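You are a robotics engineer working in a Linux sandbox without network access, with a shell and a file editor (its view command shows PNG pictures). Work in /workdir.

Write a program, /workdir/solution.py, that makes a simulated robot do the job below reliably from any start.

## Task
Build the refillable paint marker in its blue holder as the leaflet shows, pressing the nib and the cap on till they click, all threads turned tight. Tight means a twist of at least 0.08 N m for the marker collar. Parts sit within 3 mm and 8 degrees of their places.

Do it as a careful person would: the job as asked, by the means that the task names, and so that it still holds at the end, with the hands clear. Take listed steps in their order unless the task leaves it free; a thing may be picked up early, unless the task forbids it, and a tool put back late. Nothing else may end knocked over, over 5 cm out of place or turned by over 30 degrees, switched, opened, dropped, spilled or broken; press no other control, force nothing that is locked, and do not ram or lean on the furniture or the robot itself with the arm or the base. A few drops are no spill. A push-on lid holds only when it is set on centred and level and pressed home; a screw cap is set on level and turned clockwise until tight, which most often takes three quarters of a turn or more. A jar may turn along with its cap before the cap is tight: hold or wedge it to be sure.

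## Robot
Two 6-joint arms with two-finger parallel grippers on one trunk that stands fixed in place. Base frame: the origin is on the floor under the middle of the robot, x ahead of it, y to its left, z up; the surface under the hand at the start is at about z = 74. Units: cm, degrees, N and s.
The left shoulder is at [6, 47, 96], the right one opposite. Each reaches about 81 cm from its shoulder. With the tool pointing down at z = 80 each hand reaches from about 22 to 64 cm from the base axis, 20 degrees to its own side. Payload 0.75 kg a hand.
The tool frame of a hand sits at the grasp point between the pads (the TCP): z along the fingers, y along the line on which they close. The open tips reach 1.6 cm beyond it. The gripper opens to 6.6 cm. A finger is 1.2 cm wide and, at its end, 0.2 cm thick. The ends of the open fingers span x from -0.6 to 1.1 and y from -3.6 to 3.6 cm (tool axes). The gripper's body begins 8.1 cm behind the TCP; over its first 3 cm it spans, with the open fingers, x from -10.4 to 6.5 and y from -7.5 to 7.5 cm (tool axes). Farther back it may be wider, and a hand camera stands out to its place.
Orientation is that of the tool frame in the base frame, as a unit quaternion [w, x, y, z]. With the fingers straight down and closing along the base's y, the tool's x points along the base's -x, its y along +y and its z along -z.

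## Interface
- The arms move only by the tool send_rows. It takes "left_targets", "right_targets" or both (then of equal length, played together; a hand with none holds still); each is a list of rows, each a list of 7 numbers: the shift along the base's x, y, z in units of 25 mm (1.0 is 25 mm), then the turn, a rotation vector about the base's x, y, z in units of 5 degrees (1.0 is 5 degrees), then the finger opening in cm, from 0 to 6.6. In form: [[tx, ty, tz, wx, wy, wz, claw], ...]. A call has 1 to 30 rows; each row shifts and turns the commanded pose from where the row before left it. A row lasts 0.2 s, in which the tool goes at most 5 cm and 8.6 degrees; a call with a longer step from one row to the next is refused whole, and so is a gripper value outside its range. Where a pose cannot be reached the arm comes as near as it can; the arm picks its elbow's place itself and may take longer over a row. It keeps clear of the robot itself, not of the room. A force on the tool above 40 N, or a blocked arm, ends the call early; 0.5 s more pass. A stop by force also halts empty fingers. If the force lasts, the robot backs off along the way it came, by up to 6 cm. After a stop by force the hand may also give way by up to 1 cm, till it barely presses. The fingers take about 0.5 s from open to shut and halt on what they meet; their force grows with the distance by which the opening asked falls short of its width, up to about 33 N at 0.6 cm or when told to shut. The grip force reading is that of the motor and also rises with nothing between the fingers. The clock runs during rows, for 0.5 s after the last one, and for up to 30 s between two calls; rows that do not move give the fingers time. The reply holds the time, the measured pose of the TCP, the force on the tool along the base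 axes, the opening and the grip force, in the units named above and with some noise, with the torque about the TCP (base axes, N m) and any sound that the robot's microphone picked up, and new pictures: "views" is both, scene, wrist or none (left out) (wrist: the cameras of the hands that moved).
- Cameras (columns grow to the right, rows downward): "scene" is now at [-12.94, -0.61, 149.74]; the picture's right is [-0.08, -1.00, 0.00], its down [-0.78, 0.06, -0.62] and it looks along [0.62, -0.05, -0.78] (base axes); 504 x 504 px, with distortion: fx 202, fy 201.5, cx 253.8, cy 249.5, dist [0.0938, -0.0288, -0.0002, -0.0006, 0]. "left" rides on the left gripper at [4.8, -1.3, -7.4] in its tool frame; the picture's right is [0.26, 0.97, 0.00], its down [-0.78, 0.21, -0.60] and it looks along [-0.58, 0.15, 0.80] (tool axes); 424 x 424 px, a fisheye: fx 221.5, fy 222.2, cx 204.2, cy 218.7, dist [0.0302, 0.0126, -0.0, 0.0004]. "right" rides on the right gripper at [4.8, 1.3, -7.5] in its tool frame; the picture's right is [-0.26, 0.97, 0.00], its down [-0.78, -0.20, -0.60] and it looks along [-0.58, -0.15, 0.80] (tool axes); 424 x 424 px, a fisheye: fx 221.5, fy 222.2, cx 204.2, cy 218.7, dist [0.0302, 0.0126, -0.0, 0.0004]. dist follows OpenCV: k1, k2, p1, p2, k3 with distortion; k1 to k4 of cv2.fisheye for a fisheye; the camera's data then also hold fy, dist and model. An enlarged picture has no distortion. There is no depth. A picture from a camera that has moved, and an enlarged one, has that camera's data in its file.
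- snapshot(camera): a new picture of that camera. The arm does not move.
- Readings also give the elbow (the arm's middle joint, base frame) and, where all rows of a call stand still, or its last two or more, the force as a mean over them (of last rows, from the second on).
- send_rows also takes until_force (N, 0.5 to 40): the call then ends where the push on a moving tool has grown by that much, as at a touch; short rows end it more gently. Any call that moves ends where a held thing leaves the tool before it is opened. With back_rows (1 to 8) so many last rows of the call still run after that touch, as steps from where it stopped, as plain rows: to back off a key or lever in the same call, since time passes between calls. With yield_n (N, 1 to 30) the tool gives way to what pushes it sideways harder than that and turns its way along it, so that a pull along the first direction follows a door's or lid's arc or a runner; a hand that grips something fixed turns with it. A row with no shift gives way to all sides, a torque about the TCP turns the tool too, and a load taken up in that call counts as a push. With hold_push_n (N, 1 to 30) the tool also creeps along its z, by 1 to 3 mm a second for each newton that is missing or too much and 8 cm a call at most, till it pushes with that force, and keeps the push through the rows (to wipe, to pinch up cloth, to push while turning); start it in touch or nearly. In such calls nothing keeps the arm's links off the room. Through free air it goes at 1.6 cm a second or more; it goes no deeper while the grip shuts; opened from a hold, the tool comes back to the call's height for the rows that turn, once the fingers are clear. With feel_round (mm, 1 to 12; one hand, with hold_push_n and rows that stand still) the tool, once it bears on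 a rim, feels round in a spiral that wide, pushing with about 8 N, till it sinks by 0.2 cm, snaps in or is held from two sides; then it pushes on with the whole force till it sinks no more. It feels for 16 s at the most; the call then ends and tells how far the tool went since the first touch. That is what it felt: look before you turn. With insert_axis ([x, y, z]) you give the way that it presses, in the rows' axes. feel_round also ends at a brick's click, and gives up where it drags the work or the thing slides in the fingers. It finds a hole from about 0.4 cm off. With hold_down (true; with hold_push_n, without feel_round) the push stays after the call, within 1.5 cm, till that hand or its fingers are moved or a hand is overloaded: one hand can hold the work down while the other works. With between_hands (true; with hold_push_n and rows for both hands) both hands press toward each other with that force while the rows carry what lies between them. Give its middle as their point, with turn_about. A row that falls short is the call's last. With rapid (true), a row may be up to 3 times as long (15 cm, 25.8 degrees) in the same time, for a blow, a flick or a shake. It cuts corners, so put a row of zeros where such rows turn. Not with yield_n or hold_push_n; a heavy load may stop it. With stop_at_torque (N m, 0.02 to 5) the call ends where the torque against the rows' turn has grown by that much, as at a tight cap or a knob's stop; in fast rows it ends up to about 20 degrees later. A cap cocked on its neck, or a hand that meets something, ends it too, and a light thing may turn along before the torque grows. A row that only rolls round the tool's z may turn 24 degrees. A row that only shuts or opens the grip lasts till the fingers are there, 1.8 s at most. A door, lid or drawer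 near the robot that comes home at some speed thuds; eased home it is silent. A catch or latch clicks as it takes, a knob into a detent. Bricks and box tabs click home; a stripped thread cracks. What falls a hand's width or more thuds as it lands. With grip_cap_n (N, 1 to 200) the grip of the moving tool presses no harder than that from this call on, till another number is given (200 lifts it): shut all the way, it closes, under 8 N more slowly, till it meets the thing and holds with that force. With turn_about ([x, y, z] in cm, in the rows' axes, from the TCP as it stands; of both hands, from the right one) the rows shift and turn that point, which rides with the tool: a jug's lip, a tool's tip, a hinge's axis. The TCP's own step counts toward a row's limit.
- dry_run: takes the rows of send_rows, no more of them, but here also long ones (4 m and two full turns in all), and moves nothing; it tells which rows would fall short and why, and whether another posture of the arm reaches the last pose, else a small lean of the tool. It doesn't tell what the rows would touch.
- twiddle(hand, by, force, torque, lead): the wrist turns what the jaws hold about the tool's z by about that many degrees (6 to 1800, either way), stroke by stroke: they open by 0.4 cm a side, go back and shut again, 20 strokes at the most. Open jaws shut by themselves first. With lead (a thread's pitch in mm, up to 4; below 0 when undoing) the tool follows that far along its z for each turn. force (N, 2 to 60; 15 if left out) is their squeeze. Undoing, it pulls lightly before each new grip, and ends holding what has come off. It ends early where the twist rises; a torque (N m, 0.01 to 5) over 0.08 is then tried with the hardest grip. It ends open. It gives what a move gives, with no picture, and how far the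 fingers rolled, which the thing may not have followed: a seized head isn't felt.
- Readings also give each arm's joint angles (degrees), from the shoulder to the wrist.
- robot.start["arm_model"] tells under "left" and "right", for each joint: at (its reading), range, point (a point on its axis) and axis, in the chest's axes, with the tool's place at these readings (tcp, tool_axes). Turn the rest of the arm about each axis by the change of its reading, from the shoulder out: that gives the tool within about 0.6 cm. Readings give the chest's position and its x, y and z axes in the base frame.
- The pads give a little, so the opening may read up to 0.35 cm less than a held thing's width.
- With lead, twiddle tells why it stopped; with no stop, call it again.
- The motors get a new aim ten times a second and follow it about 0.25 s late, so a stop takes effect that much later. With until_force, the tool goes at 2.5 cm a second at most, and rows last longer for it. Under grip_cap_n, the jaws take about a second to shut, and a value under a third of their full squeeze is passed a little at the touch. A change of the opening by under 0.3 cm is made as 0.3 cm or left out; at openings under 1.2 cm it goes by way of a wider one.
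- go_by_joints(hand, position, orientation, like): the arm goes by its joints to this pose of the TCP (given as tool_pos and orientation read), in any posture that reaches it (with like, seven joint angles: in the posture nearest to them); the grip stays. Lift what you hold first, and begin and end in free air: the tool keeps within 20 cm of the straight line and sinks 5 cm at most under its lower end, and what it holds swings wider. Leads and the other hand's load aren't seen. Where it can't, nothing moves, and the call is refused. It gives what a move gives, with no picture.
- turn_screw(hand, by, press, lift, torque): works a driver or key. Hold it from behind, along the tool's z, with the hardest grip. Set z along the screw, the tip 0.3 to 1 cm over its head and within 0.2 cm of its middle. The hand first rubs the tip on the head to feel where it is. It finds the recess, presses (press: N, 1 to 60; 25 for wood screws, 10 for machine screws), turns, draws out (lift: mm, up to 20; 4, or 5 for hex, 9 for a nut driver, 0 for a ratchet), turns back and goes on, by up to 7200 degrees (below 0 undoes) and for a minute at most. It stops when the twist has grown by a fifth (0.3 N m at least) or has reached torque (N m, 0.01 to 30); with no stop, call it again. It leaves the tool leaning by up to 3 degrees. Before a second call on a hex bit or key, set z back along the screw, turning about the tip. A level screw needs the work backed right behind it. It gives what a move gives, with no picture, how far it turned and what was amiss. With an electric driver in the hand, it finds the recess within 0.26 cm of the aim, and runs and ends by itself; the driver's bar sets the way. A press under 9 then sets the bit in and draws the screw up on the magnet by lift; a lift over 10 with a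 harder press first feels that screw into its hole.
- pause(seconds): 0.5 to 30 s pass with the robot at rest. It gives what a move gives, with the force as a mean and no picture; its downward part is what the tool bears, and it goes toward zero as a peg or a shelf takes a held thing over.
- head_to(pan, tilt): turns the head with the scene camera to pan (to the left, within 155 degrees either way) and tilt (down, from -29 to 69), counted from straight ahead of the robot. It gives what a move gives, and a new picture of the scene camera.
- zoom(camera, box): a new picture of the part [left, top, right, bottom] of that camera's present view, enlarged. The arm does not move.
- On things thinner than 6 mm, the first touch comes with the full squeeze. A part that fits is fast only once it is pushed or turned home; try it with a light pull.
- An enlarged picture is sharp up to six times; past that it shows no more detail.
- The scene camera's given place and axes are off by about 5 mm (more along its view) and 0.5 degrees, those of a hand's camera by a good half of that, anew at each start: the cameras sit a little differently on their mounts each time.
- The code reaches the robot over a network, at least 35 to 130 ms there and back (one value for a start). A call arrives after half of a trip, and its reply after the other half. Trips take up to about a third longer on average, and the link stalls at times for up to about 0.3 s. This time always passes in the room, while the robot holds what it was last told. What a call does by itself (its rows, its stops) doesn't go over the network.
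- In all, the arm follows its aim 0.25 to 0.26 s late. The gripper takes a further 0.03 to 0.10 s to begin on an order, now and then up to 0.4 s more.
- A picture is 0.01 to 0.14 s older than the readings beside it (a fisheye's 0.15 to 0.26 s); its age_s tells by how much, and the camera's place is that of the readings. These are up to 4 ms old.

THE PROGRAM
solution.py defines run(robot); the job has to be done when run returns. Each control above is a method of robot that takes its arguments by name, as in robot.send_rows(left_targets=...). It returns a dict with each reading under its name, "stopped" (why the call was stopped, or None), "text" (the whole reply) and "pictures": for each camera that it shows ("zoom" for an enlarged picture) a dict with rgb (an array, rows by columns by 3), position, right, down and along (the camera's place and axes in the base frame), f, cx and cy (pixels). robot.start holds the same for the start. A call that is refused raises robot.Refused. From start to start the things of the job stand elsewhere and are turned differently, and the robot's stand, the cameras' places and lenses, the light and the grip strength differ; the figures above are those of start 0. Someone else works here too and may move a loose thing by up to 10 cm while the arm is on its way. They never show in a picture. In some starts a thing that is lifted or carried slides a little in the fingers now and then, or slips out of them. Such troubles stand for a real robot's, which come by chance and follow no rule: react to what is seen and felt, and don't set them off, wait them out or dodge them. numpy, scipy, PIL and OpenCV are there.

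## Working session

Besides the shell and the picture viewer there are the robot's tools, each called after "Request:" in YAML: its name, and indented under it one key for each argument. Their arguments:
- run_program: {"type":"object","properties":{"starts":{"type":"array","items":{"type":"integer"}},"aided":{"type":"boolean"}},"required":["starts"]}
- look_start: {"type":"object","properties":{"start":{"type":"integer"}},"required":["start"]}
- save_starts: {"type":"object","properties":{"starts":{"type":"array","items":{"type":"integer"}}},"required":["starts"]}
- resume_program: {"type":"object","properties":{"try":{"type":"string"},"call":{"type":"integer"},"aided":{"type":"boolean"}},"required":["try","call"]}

Start 0 reads:
clock: 0.0
left_tool_pos: [27.97, 7.13, 104.45]
left_orientation: [-0.004, 0.002, 1.0, 0.007]
left_wrist_force: [-0.1, 0.2, 0.5]
left_moment: [0.01, 0.02, -0.05]
left_gripper_width: 6.6
left_gripper_force: 0.0
left_joint angles: [61.1, 20.2, 0.0, 65.4, 0.0, 95.3, 60.9]
left_elbow: [13.69, 33.1, 122.09]
right_tool_pos: [34.48, -23.55, 101.18]
right_orientation: [-0.005, -0.001, 1.0, -0.004]
right_wrist_force: [0.4, 0.4, -0.1]
right_moment: [-0.03, -0.01, -0.01]
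right_gripper_width: 6.6
right_gripper_force: 0.0
right_joint angles: [39.5, 3.0, 0.0, 95.6, 0.0, 82.2, 39.3]
right_elbow: [11.8, -42.22, 125.59]
chest position: [0.0, -0.0, 95.98]
chest axes: [[1.0, 0.0, 0.0], [0.0, 1.0, 0.0], [0.0, 0.0, 1.0]]
head pan, tilt: [-4.5, 51.4]
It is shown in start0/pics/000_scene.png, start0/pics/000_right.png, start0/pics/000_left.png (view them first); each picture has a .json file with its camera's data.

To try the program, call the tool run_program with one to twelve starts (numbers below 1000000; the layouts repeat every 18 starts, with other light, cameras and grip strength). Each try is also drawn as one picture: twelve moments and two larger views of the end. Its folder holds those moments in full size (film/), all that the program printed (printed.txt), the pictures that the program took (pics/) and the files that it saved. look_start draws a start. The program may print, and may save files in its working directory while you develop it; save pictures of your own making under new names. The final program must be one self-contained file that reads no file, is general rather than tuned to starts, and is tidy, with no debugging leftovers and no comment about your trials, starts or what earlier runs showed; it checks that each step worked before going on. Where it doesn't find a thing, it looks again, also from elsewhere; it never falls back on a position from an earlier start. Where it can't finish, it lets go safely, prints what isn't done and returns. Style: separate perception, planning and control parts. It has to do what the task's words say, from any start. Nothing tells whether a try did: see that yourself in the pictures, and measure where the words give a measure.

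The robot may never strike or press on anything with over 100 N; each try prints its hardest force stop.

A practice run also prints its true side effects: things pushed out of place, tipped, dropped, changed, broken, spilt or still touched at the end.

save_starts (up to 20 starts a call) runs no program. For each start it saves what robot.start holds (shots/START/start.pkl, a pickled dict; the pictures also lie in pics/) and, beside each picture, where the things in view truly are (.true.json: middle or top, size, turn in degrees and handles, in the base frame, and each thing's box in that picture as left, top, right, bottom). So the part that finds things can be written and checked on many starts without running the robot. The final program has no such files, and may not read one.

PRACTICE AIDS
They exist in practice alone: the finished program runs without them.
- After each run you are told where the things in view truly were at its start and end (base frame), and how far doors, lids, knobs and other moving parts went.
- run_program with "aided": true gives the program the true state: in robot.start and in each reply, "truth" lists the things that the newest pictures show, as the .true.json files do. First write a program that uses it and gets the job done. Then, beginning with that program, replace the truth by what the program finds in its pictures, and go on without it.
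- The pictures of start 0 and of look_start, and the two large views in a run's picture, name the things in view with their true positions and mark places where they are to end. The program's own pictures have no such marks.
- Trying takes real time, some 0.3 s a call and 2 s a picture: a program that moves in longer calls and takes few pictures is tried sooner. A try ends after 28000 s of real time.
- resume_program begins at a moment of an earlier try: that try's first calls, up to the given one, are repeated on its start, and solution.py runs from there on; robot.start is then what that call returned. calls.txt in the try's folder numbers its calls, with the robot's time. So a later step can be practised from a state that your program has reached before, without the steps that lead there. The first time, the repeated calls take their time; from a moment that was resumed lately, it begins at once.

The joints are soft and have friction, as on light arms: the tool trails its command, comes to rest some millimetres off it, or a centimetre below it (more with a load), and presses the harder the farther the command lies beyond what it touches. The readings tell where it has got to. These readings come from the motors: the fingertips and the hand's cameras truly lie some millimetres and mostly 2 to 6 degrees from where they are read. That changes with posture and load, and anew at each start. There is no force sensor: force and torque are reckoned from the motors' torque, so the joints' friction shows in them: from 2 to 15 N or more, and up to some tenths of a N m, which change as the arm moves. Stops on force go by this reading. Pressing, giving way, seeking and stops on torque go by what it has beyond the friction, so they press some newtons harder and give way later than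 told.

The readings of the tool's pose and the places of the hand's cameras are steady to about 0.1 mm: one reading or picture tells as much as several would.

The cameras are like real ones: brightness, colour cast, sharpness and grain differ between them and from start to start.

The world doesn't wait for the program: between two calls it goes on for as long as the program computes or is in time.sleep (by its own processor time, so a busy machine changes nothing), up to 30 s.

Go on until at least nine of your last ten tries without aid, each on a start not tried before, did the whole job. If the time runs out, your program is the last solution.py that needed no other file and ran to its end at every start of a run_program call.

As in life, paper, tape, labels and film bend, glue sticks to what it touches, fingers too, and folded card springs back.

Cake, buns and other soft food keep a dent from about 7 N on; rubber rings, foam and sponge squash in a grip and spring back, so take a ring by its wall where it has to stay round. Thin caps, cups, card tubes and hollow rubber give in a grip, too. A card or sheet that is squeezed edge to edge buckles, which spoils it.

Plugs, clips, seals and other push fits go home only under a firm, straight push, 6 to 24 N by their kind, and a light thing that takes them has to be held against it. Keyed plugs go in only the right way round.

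```bash
cd /workdir && ls -laR . | head -60 && cat start0/pics/*.json; nproc; free -g; python3 -c "import cv2, scipy, numpy; print(cv2.__version__, scipy.__version__, numpy.__version__)"
```

```text
.:
total 16
drwxr-xr-x  4 agent agent 4096 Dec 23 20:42 .
drwxr-xr-x 22 root  root  4096 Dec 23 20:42 ..
drwxr-xr-x  2 agent agent 4096 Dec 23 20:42 pics
drwxr-xr-x  3 agent agent 4096 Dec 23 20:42 start0

./pics:
total 8
drwxr-xr-x 2 agent agent 4096 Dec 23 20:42 .
drwxr-xr-x 4 agent agent 4096 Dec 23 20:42 ..

./start0:
total 12
drwxr-xr-x 3 agent agent 4096 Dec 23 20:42 .
drwxr-xr-x 4 agent agent 4096 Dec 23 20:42 ..
drwxr-xr-x 2 agent agent 4096 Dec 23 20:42 pics

./start0/pics:
total 816
drwxr-xr-x 2 agent agent   4096 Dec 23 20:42 .
drwxr-xr-x 3 agent agent   4096 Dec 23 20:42 ..
-rw-r--r-- 1 agent agent    266 Jan  1  1970 000_left.json
-rw-r--r-- 1 agent agent 235751 Jan  1  1970 000_left.png
-rw-r--r-- 1 agent agent    272 Jan  1  1970 000_right.json
-rw-r--r-- 1 agent agent 232784 Jan  1  1970 000_right.png
-rw-r--r-- 1 agent agent    278 Jan  1  1970 000_scene.json
-rw-r--r-- 1 agent agent 343718 Jan  1  1970 000_scene.png
{"position": [23.23, 5.72, 111.98], "right": [-0.253, 0.9674, 0.0154], "down": [0.7804, 0.1947, 0.5941], "along": [0.5717, 0.1623, -0.8043], "f": 221.5, "cx": 204.2, "cy": 218.7, "fy": 222.2, "dist": [0.0302, 0.0126, -0.0, 0.0004], "model": "fisheye", "age_s": 0.19}{"position": [29.74, -22.25, 108.74], "right": [0.2531, 0.9674, -0.0115], "down": [0.7828, -0.1978, 0.5899], "along": [0.5684, -0.1583, -0.8074], "f": 221.5, "cx": 204.2, "cy": 218.7, "fy": 222.2, "dist": [0.0302, 0.0126, -0.0, 0.0004], "model": "fisheye", "age_s": 0.196}{"position": [-12.94, -0.61, 149.74], "right": [-0.0785, -0.9969, 0.0], "down": [-0.7793, 0.0613, -0.6236], "along":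 [0.6217, -0.0489, -0.7817], "f": 202.0, "cx": 253.8, "cy": 249.5, "fy": 201.5, "dist": [0.0938, -0.0288, -0.0002, -0.0006, 0], "model": "radial", "age_s": 0.028}2
               total        used        free      shared  buff/cache   available
Mem:               3           0           3           0           0           3
Swap:              0           0           0
4.12.0 1.16.1 2.3.5
```

View /workdir/start0/pics/000_scene.png

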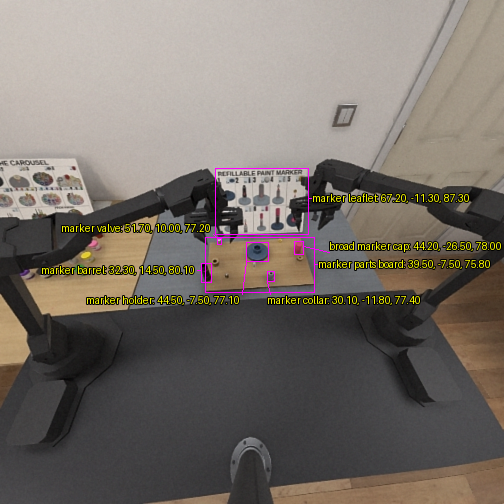

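View /workdir/start0/pics/000_right.png

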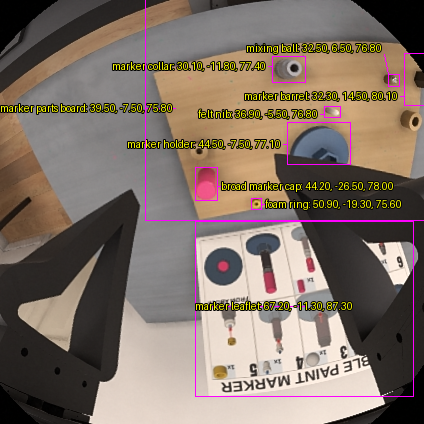

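View /workdir/start0/pics/000_left.png

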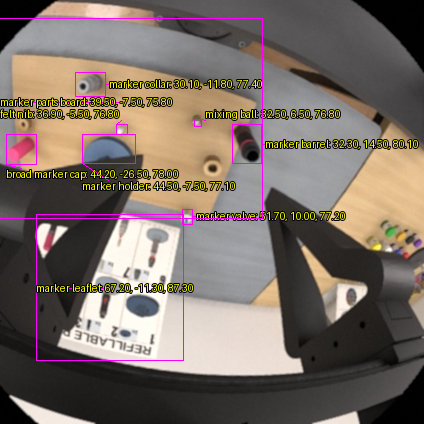

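Request:
save_starts:
  starts: [0,1,2,3,4,5,6,7,8,9,10,11,12,13,14,15,16,17]

```text
shots/0: start.pkl, pics/000_scene.true.json, pics/000_right.true.json, pics/000_left.true.json
shots/1: start.pkl, pics/000_scene.true.json, pics/000_right.true.json, pics/000_left.true.json
shots/2: start.pkl, pics/000_scene.true.json, pics/000_right.true.json, pics/000_left.true.json
shots/3: start.pkl, pics/000_scene.true.json, pics/000_right.true.json, pics/000_left.true.json
shots/4: start.pkl, pics/000_scene.true.json, pics/000_right.true.json, pics/000_left.true.json
shots/5: start.pkl, pics/000_scene.true.json, pics/000_right.true.json, pics/000_left.true.json
shots/6: start.pkl, pics/000_scene.true.json, pics/000_right.true.json, pics/000_left.true.json
shots/7: start.pkl, pics/000_scene.true.json, pics/000_right.true.json, pics/000_left.true.json
shots/8: start.pkl, pics/000_scene.true.json, pics/000_right.true.json, pics/000_left.true.json
shots/9: start.pkl, pics/000_scene.true.json, pics/000_right.true.json, pics/000_left.true.json
shots/10: start.pkl, pics/000_scene.true.json, pics/000_right.true.json, pics/000_left.true.json
shots/11: start.pkl, pics/000_scene.true.json, pics/000_right.true.json, pics/000_left.true.json
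shots/12: start.pkl, pics/000_scene.true.json, pics/000_right.true.json, pics/000_left.true.json
shots/13: start.pkl, pics/000_scene.true.json, pics/000_right.true.json, pics/000_left.true.json
shots/14: start.pkl, pics/000_scene.true.json, pics/000_right.true.json, pics/000_left.true.json
shots/15: start.pkl, pics/000_scene.true.json, pics/000_right.true.json, pics/000_left.true.json
shots/16: start.pkl, pics/000_scene.true.json, pics/000_right.true.json, pics/000_left.true.json
shots/17: start.pkl, pics/000_scene.true.json, pics/000_right.true.json, pics/000_left.true.json
```

```bash
cd /workdir && cat > solution.py <<'EOF'
import numpy as np, pickle
from PIL import Image
def run(robot):
    s = robot.start
    for k,v in s.items():
        if k not in ('pictures',):
            print(k, ':', v)
    print({k:{kk:(vv if kk!='rgb' else vv.shape) for kk,vv in v.items()} for k,v in s['pictures'].items()})
    print([a for a in dir(robot) if not a.startswith('_')])
    r = robot.zoom(camera='scene', box=[210,160,315,240])
    print(r['text'])
    print({k:{kk:(vv if kk!='rgb' else vv.shape) for kk,vv in v.items()} for k,v in r['pictures'].items()})
    r = robot.zoom(camera='scene', box=[200,215,320,300])
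    r = robot.zoom(camera='right', box=[190,220,320,400])
    r = robot.zoom(camera='right', box=[180,130,280,230])
    r = robot.zoom(camera='right', box=[260,40,360,140])
    r = robot.zoom(camera='left', box=[170,100,270,200])
    r = robot.zoom(camera='left', box=[60,100,160,200])
EOF
```

```text
(no output)
```

Request:
run_program:
  starts: [0]
  aided: true

```text
start 0: the program ran to its end; ended at 1 s after 7 calls; force stops 0; side effects: none; picture: runs/002_start0/film.png
truly, at the start (base frame, cm): marker barrel middle [32.3, 14.5, 80.1], turned 68.0 degrees; mixing ball middle [32.5, 6.5, 76.8], turned 90.0 degrees; marker valve middle [51.7, 10.0, 77.2], turned 74.0 degrees; foam ring middle [50.9, -19.3, 75.6], turned -134.0 degrees; marker collar middle [30.1, -11.8, 77.4], turned -166.0 degrees; felt nib middle [36.9, -5.5, 76.8], turned 159.0 degrees; broad marker cap middle [44.2, -26.5, 78.0], turned 100.0 degrees; marker holder middle [44.5, -7.5, 77.1], turned -90.0 degrees; marker parts board middle [39.5, -7.5, 75.8], turned -90.0 degrees; marker leaflet middle [67.2, -11.3, 87.3], turned -91.0 degrees
truly, at the end (base frame, cm): marker barrel middle [32.3, 14.5, 80.1], turned 68.0 degrees; mixing ball middle [32.5, 6.5, 76.8], turned 90.0 degrees; marker valve middle [51.7, 10.0, 77.2], turned 74.0 degrees; foam ring middle [50.9, -19.3, 75.6], turned -134.0 degrees; marker collar middle [30.1, -11.8, 77.4], turned -166.0 degrees; felt nib middle [36.9, -5.5, 76.8], turned 159.0 degrees; broad marker cap middle [44.2, -26.5, 78.0], turned 100.0 degrees; marker holder middle [44.5, -7.5, 77.1], turned -90.0 degrees; marker parts board middle [39.5, -7.5, 75.8], turned -90.0 degrees; marker leaflet middle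 [67.2, -11.3, 87.3], turned -91.0 degrees
[28.13, 6.86, 28.43], [28.04, 7.0, 17.95]], 'axis': [[0.0, 0.0, -1.0], [0.8758, 0.4827, 0.0], [0.0, 0.0, 0.0], [0.8758, 0.4827, 0.0], [-0.4813, 0.8732, -0.0772], [0.8758, 0.4827, -0.0004], [0.008, -0.0137, 0.9999]], 'slides': [False, False, False, False, False, False, False], 'tcp': [27.97, 7.13, 8.46], 'tool_axes': [[-1.0, 0.0035, 0.0072], [0.0036, 0.9999, 0.0137], [-0.0072, 0.0137, -0.9999]]}, 'right': {'at': [39.47, 3.01, 0.0, 95.62, 0.03, 82.24, 39.27], 'range': [[-175.0, 175.0], [-104.0, 70.0], [0.0, 0.0], [2.0, 178.0], [-175.0, 175.0], [-105.0, 126.0], [-175.0, 175.0]], 'point': [[6.0, -47.0, -4.8], [6.0, -47.0, 0.0], [6.0, -47.0, 0.0], [11.81, -42.22, 29.65], [27.07, -29.65, 26.64], [34.7, -23.36, 25.14], [34.58, -23.46, 14.67]], 'axis': [[0.0, 0.0, 1.0], [-0.6357, 0.772, 0.0], [0.0, 0.0, 0.0], [-0.6357, 0.772, 0.0], [0.7632, 0.6285, -0.1501], [-0.6356, 0.772, 0.0005], [-0.012, -0.0093, -0.9999]], 'slides': [False, False, False, False, False, False, False], 'tcp': [34.47, -23.55, 5.17], 'tool_axes': [[-0.9999, -0.0026, 0.0112], [-0.0027, 1.0, -0.0092], [-0.0112, -0.0092, -0.9999]]}}
{'scene': {'position': array([-12.94,  -0.61, 149.74]), 'right': array([-0.0785, -0.9969,  0.    ]), 'down': array([-0.7793,  0.0613, -0.6236]), 'along': array([ 0.6217, -0.0489, -0.7817]), 'f': 202.0, 'cx': 253.8, 'cy': 249.5, 'fy': 201.5, 'dist': array([ 0.0938, -0.0288, -0.0002, -0.0006,  0.    ]), 'model': 'radial', 'age_s': 0.028, 'rgb': (504, 504, 3)}, 'right': {'position': array([ 29.74, -22.25, 108.74]), 'right': array([ 0.2531,  0.9674, -0.0115]), 'down': array([ 0.7828, -0.1978,  0.5899]), 'along': array([ 0.5684, -0.1583, -0.8074]), 'f': 221.5, 'cx': 204.2, 'cy': 218.7, 'fy': 222.2, 'dist': array([ 0.0302,  0.0126, -0.    ,  0.0004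]), 'model': 'fisheye', 'age_s': 0.196, 'rgb': (424, 424, 3)}, 'left': {'position': array([ 23.23,   5.72, 111.98]), 'right': array([-0.253 ,  0.9674,  0.0154]), 'down': array([0.7804, 0.1947, 0.5941]), 'along': array([ 0.5717,  0.1623, -0.8043]), 'f': 221.5, 'cx': 204.2, 'cy': 218.7, 'fy': 222.2, 'dist': array([ 0.0302,  0.0126, -0.    ,  0.0004]), 'model': 'fisheye', 'age_s': 0.19, 'rgb': (424, 424, 3)}}
['Refused', 'start']
4.83 times; it has an f, cx and cy of its own
{'zoom': {'position': array([-12.94,  -0.61, 149.74]), 'right': array([-0.0785, -0.9969,  0.    ]), 'down': array([-0.7793,  0.0613, -0.6236]), 'along': array([ 0.6217, -0.0489, -0.7817]), 'f': 975.9, 'cx': 210.6, 'cy': 487.7, 'age_s': 0.038, 'rgb': (504, 504, 3)}}
```

```bash
cd /workdir && ls -R runs | head -80; cat runs/002_start0/printed.txt | cut -c1-3000; cat runs/002_start0/calls.txt; cat shots/0/pics/000_scene.true.json; echo; cat shots/0/pics/000_right.true.json
```

```text
runs:
002_start0

runs/002_start0:
calls.txt
film
film.png
pics
printed.txt
solution.py

runs/002_start0/film:
00_0s.png
01_0s.png
02_0s.png
03_0s.png
04_0s.png
05_0s.png
06_1s.png
07_1s.png
08_1s.png
09_1s.png
10_1s.png
11_1s.png

runs/002_start0/pics:
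000_left.json
000_left.png
000_right.json
000_right.png
000_scene.json
000_scene.png
001_zoom.json
001_zoom.png
002_zoom.json
002_zoom.png
003_zoom.json
003_zoom.png
004_zoom.json
004_zoom.png
005_zoom.json
005_zoom.png
006_zoom.json
006_zoom.png
007_zoom.json
007_zoom.png
stopped : None
text : clock: 0.0
left_tool_pos: [27.97, 7.13, 104.45]
left_orientation: [-0.004, 0.002, 1.0, 0.007]
left_wrist_force: [-0.1, 0.2, 0.5]
left_moment: [0.01, 0.02, -0.05]
left_gripper_width: 6.6
left_gripper_force: 0.0
left_joint angles: [61.1, 20.2, 0.0, 65.4, 0.0, 95.3, 60.9]
left_elbow: [13.69, 33.1, 122.09]
right_tool_pos: [34.48, -23.55, 101.18]
right_orientation: [-0.005, -0.001, 1.0, -0.004]
right_wrist_force: [0.4, 0.4, -0.1]
right_moment: [-0.03, -0.01, -0.01]
right_gripper_width: 6.6
right_gripper_force: 0.0
right_joint angles: [39.5, 3.0, 0.0, 95.6, 0.0, 82.2, 39.3]
right_elbow: [11.8, -42.22, 125.59]
chest position: [0.0, -0.0, 95.98]
chest axes: [[1.0, 0.0, 0.0], [0.0, 1.0, 0.0], [0.0, 0.0, 1.0]]
head pan, tilt: [-4.5, 51.4]
clock : 0.0
left_tool_pos : [27.97, 7.13, 104.45]
left_orientation : [-0.004, 0.002, 1.0, 0.007]
left_wrist_force : [-0.1, 0.2, 0.5]
left_moment : [0.01, 0.02, -0.05]
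left_gripper_width : 6.6
left_gripper_force : 0.0
left_joint angles : [61.1, 20.2, 0.0, 65.4, 0.0, 95.3, 60.9]
left_elbow : [13.69, 33.1, 122.09]
right_tool_pos : [34.48, -23.55, 101.18]
right_orientation : [-0.005, -0.001, 1.0, -0.004]
right_wrist_force : [0.4, 0.4, -0.1]
right_moment : [-0.03, -0.01, -0.01]
right_gripper_width : 6.6
right_gripper_force : 0.0
right_joint angles : [39.5, 3.0, 0.0, 95.6, 0.0, 82.2, 39.3]
right_elbow : [11.8, -42.22, 125.59]
chest position : [0.0, -0.0, 95.98]
chest axes : [[1.0, 0.0, 0.0], [0.0, 1.0, 0.0], [0.0, 0.0, 1.0]]
head pan, tilt : [-4.5, 51.4]
truth : [{'name': 'marker barrel', 'centre': [32.3, 14.5, 80.1], 'size': [2.8, 3.2, 9.9], 'yaw': 68.0, 'tilt': 0, 'foot_top_z': [75.2, 85.1]}, {'name': 'mixing ball', 'centre': [32.5, 6.5, 76.8], 'size': [1.2, 1.2, 1.2], 'yaw': 90.0, 'tilt': 0, 'foot_top_z': [76.2, 77.4]}, {'name': 'marker valve', 'centre': [51.7, 10.0, 77.2], 'size': [2.0, 2.0, 4.0], 'yaw': 74.0, 'tilt': 0, 'foot_top_z': [75.2, 79.2]}, {'name': 'foam ring', 'centre': [50.9, -19.3, 75.6], 'size': [1.5, 1.5, 0.9], 'yaw': -134.0, 'tilt': 0, 'foot_top_z': [75.2, 76.1]}, {'name': 'marker collar', 'centre': [30.1, -11.8, 77.4], 'size': [2.8, 2.8, 4.5], 'yaw': -166.0, 'tilt': 0, 'foot_top_z': [75.2, 79.7]}, {'name': 'felt nib', 'centre': [36.9, -5.5, 76.8], 'size': [1.0, 1.0, 3.3], 'yaw': 159.0, 'tilt': 0, 'foot_top_z': [75.2, 78.5]}, {'name': 'broad marker cap', 'centre': [44.2, -26.5, 78.0], 'size': [3.0, 3.0, 5.6], 'yaw': 100.0, 'tilt': 0, 'foot_top_z': [75.2, 80.8]}, {'name': 'marker holder', 'centre': [44.5, -7.5, 77.1], 'size': [10.4, 10.4, 3.8], 'yaw': -90.0, 'tilt': 0, 'foot_top_z': [75.2, 79.0]}, {'name': 'marker parts board', 'centre': [39.5, -7.5, 75.8], 'size': [45.0, 26.0, 3.6], 'yaw': -90.0, 'tilt': 0, 'foot_top_z':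 [74.0, 77.6]}, {'name': 'marker leaflet', 'centre': [67.2, -11.3, 87.3], 'size': [42.0, 19.3, 26.5], 'yaw': -91.0, 'tilt': 0, 'foot_top_z': [74.0, 100.5]}]
arm_model : {'left': {'at': [61.14, 20.15, 0.0, 65.42, 0.02, 95.33, 60.89], 'range': [[-175.0, 175.0], [-104.0, 70.0], [0.0, 0.0], [2.0, 178.0], [-175.0, 175.0], [-105.0, 126.0], [-175.0, 175.0]], 'point': [[6.0, 47.0, -4.81], [6.0, 47.0, 0.0], [6.0, 47.0, 0.0], [13.69, 33.05, 26.11], [23.31, 15.59, 27.66], [28.13, 6.86, 28.43], [28.04, 7.0, 17.95]], 'axis': [[0.0, 0.0, -1.0], [0.8758, 0.4827, 0.0], [0.0, 0.0, 0.0], [0.8758, 0.4827, 0.0], [-0.4813, 0.8732, -0.0772], [0.8758, 0.4827, -0.0004], [0.008, -0.0137, 0.9999]], 'slides': [False, False, False, False, False, False, False], 'tcp': [27.97, 7.13, 8.46], 'tool_axes': [[-1.0, 0.0035, 0.0072], [0.0036, 0.9999, 0.0137], [-0.0072, 0.0137, -0.9999]]}, 'right': {'at': [39.47, 3.01, 0.0, 95.62, 0.03, 82.24, 39.27], 'range': [[-175.0, 175.0], [-104.0, 70.0], [0.0, 0.0], [2.0, 178.0], [-175.0, 175.0], [-105.0, 126.0], [-175.0, 175.0]], 'point': [[6.0, -47.0, -4.8], [6.0, -47.0, 0.0], [6.0, -47.0, 0.0], [11.81, -42.22, 29.65], [27.07, -29.65, 26.64], [34.7, -23.36, 25.14], [34.58, -23.46, 14.67]], 'axis': [[0.0, 0.0, 1.0], [-0.6357, 0.772, 0.0], [0.0, 0.0, 0.0], [-0.6357, 0.772, 0.0], [0.7632, 0.6285, -0.1501], [-0.6356, 0.772, 0.0005], [-0.012, -0.0093, -0.9999]], 'slides': [False, False, False, False, False, False, False], 'tcp': [34.47, -23.55, 5.17], 'tool_axes': [[-0.9999, -0.0026, 0.0112], [-0.0027, 1.0, -0.0092], [-0.0112, -0.0092, -0.9999]]}}
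{'scene': {'position': array([-12.94,  -0.61, 149.74]), 'right': array([-0.0785, -0.9969,  0.    ]), 'down': array([-0.7793,  0.0613, -0.6236]), 'along': array([ 0.6217, -0.0489, -0.7817]), 'f': 202.0, 'cx': 253.8, 'cy': 249.5, 'fy': 201.5, 'dist': array([ 0.0938, -0.0288, -0.0002, -0.0006,  0.    ]), 'model': 'radial', 'age_s': 0.028, 'rgb': (504, 504, 3)}, 'right': {'position': array([ 29.74, -22.25, 108.74]), 'right': array([ 0.2531,  0.9674, -0.0115]), 'down': array([ 0.7828, -0.1978,  0.5899]), 'along': array([ 0.5684, -0.1583, -0.8074]), 'f': 221.5, 'cx': 204.2, 'cy': 218.7, 'fy': 222.2, 'dist': array([ 0.0302,  0.0126, -0.    ,  0.0004]), 'model': 'fisheye', 'age_s': 0.196, 'rgb': (424, 424, 3)}, 'left': {'position': array([ 23.23,   5.72, 111.98]), 'right': array([-0.253 ,  0.9674,  0.0154]), 'down': array([0.7804, 0.1947, 0.5941]), 'along': array([ 0.5717,  0.1623, -0.8043]), 'f': 221.5, 'cx': 204.2, 'cy': 218.7, 'fy': 222.2, 'dist': array([ 0.0302,  0.0126, -0.    ,  0.0004]), 'model': 'fisheye', 'age_s': 0.19, 'rgb': (424, 424, 3)}}
['Refused', 'start']
4.83 times; it has an f, cx and cy of its own
{'zoom': {'position': array([-12.94,  -0.61, 149.74]), 'right': array([-0.0785, -0.9969,  0.    ]), 'down': array([-0.7793,  0.0613, -0.6236]), 'along': array([ 0.6217, -0.0489, -0.7817]), 'f': 975.9, 'cx': 210.6, 'cy': 487.7, 'age_s': 0.038, 'rgb': (504, 504, 3)}}
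1 0.1 s zoom
2 0.2 s zoom
3 0.4 s zoom
4 0.5 s zoom
5 0.6 s zoom
6 0.8 s zoom
7 0.9 s zoom
{"time_s": 0.0, "things": [{"name": "marker barrel", "centre": [32.3, 14.5, 80.1], "size": [2.8, 3.2, 9.9], "yaw": 68.0, "tilt": 0, "foot_top_z": [75.2, 85.1], "box": [201, 263, 211, 282]}, {"name": "mixing ball", "centre": [32.5, 6.5, 76.8], "size": [1.2, 1.2, 1.2], "yaw": 90.0, "tilt": 0, "foot_top_z": [76.2, 77.4]}, {"name": "marker valve", "centre": [51.7, 10.0, 77.2], "size": [2.0, 2.0, 4.0], "yaw": 74.0, "tilt": 0, "foot_top_z": [75.2, 79.2], "box": [217, 238, 221, 244]}, {"name": "foam ring", "centre": [50.9, -19.3, 75.6], "size": [1.5, 1.5, 0.9], "yaw": -134.0, "tilt": 0, "foot_top_z": [75.2, 76.1]}, {"name": "marker collar", "centre": [30.1, -11.8, 77.4], "size": [2.8, 2.8, 4.5], "yaw": -166.0, "tilt": 0, "foot_top_z": [75.2, 79.7], "box": [267, 271, 274, 281]}, {"name": "felt nib", "centre": [36.9, -5.5, 76.8], "size": [1.0, 1.0, 3.3], "yaw": 159.0, "tilt": 0, "foot_top_z": [75.2, 78.5]}, {"name": "broad marker cap", "centre": [44.2, -26.5, 78.0], "size": [3.0, 3.0, 5.6], "yaw": 100.0, "tilt": 0, "foot_top_z": [75.2, 80.8], "box": [294, 241, 303, 254]}, {"name": "marker holder", "centre": [44.5, -7.5, 77.1], "size": [10.4, 10.4, 3.8], "yaw": -90.0, "tilt": 0, "foot_top_z": [75.2, 79.0], "box": [246, 242, 268, 261]}, {"name": "marker parts board", "centre": [39.5, -7.5, 75.8], "size": [45.0, 26.0, 3.6], "yaw": -90.0, "tilt": 0, "foot_top_z": [74.0, 77.6], "box": [205, 237, 314, 292]}, {"name": "marker leaflet", "centre": [67.2, -11.3, 87.3], "size": [42.0, 19.3, 26.5], "yaw": -91.0, "tilt": 0, "foot_top_z": [74.0, 100.5], "box": [215, 168, 308, 234]}]}
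{"time_s": 0.0, "things": [{"name": "marker barrel", "centre": [32.3, 14.5, 80.1], "size": [2.8, 3.2, 9.9], "yaw": 68.0, "tilt": 0, "foot_top_z": [75.2, 85.1], "box": [404, 53, 456, 105]}, {"name": "mixing ball", "centre": [32.5, 6.5, 76.8], "size": [1.2, 1.2, 1.2], "yaw": 90.0, "tilt": 0, "foot_top_z": [76.2, 77.4], "box": [388, 74, 399, 86]}, {"name": "marker valve", "centre": [51.7, 10.0, 77.2], "size": [2.0, 2.0, 4.0], "yaw": 74.0, "tilt": 0, "foot_top_z": [75.2, 79.2]}, {"name": "foam ring", "centre": [50.9, -19.3, 75.6], "size": [1.5, 1.5, 0.9], "yaw": -134.0, "tilt": 0, "foot_top_z": [75.2, 76.1], "box": [251, 198, 261, 209]}, {"name": "marker collar", "centre": [30.1, -11.8, 77.4], "size": [2.8, 2.8, 4.5], "yaw": -166.0, "tilt": 0, "foot_top_z": [75.2, 79.7], "box": [272, 56, 305, 82]}, {"name": "felt nib", "centre": [36.9, -5.5, 76.8], "size": [1.0, 1.0, 3.3], "yaw": 159.0, "tilt": 0, "foot_top_z": [75.2, 78.5], "box": [324, 106, 340, 117]}, {"name": "broad marker cap", "centre": [44.2, -26.5, 78.0], "size": [3.0, 3.0, 5.6], "yaw": 100.0, "tilt": 0, "foot_top_z": [75.2, 80.8], "box": [195, 167, 217, 200]}, {"name": "marker holder", "centre": [44.5, -7.5, 77.1], "size": [10.4, 10.4, 3.8], "yaw": -90.0, "tilt": 0, "foot_top_z": [75.2, 79.0], "box": [287, 122, 350, 164]}, {"name": "marker parts board", "centre": [39.5, -7.5, 75.8], "size": [45.0, 26.0, 3.6], "yaw": -90.0, "tilt": 0, "foot_top_z": [74.0, 77.6], "box": [145, -5, 455, 220]}, {"name": "marker leaflet", "centre": [67.2, -11.3, 87.3], "size": [42.0, 19.3, 26.5], "yaw": -91.0, "tilt": 0, "foot_top_z": [74.0, 100.5], "box": [195, 221, 413, 396]}]}
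```

View /workdir/runs/002_start0/film.png

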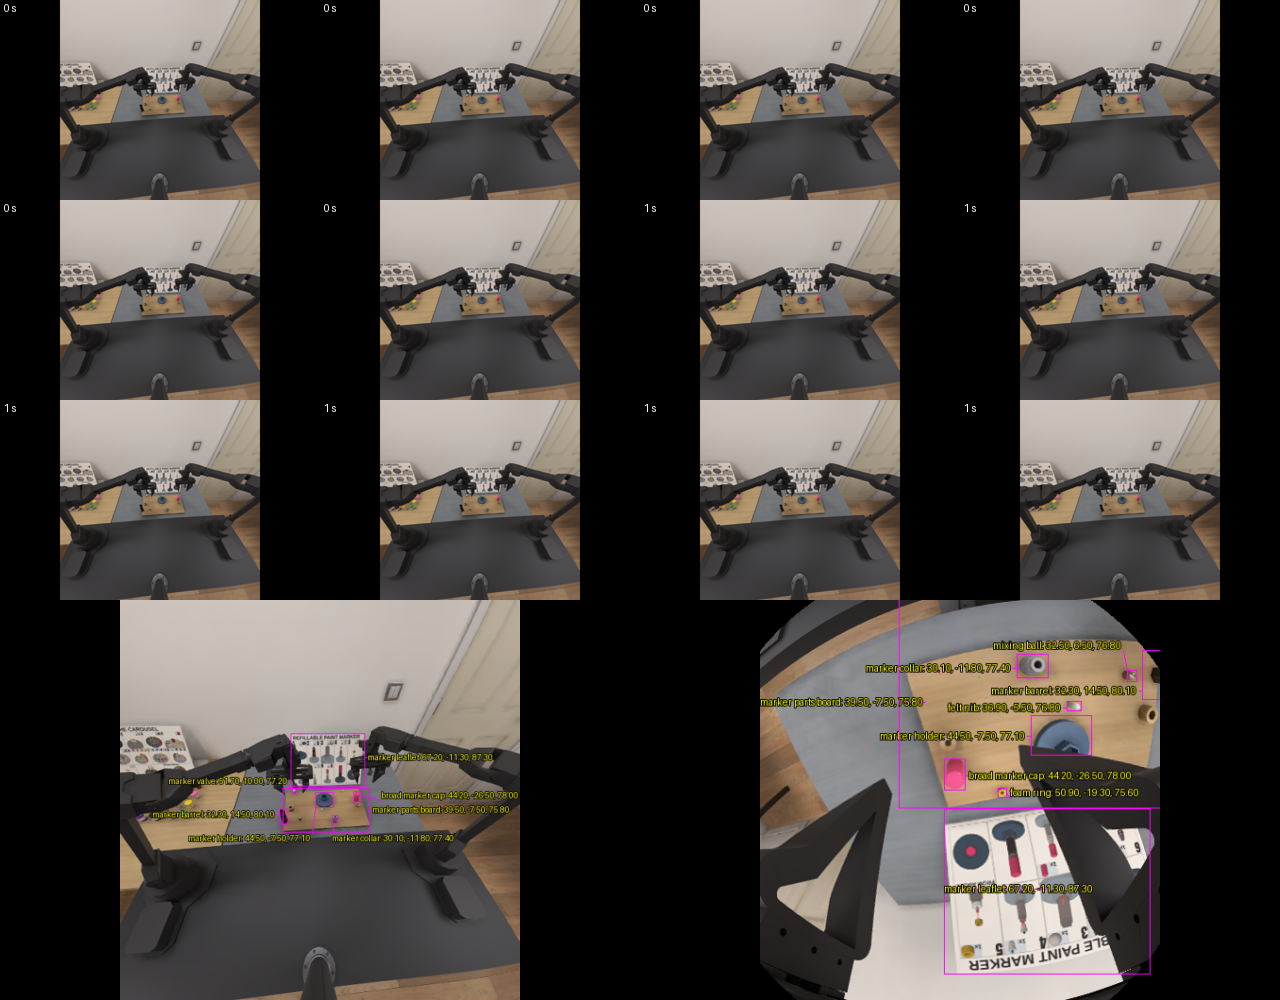

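```bash
cd /workdir && mkdir -p tmp && cat > mont.py <<'EOF'
import sys
from PIL import Image, ImageDraw
import os
def mont(files, out, cols=3, size=None, label=True):
    ims=[Image.open(f).convert('RGB') for f in files]
    if size: ims=[im.resize((size,int(size*im.height/im.width)),Image.LANCZOS) for im in ims]
    w=max(i.width for i in ims); h=max(i.height for i in ims)
    rows=(len(ims)+cols-1)//cols
    M=Image.new('RGB',(w*cols,h*rows))
    d=ImageDraw.Draw(M)
    for k,im in enumerate(ims):
        M.paste(im,((k%cols)*w,(k//cols)*h))
        if label: d.text(((k%cols)*w+3,(k//cols)*h+3),'/'.join(files[k].split('/')[-3:]),fill=(0,255,0))
    M.save(out)
if __name__=='__main__':
    out=sys.argv[1]; cols=int(sys.argv[2]); size=int(sys.argv[3]); mont(sys.argv[4:],out,cols,size or None)
EOF
python3 mont.py tmp/m.png 2 800 runs/002_start0/pics/00[12]_zoom.png; python3 mont.py tmp/m2.png 3 500 runs/002_start0/pics/00[3-7]_zoom.png
```

```text
(no output)
```

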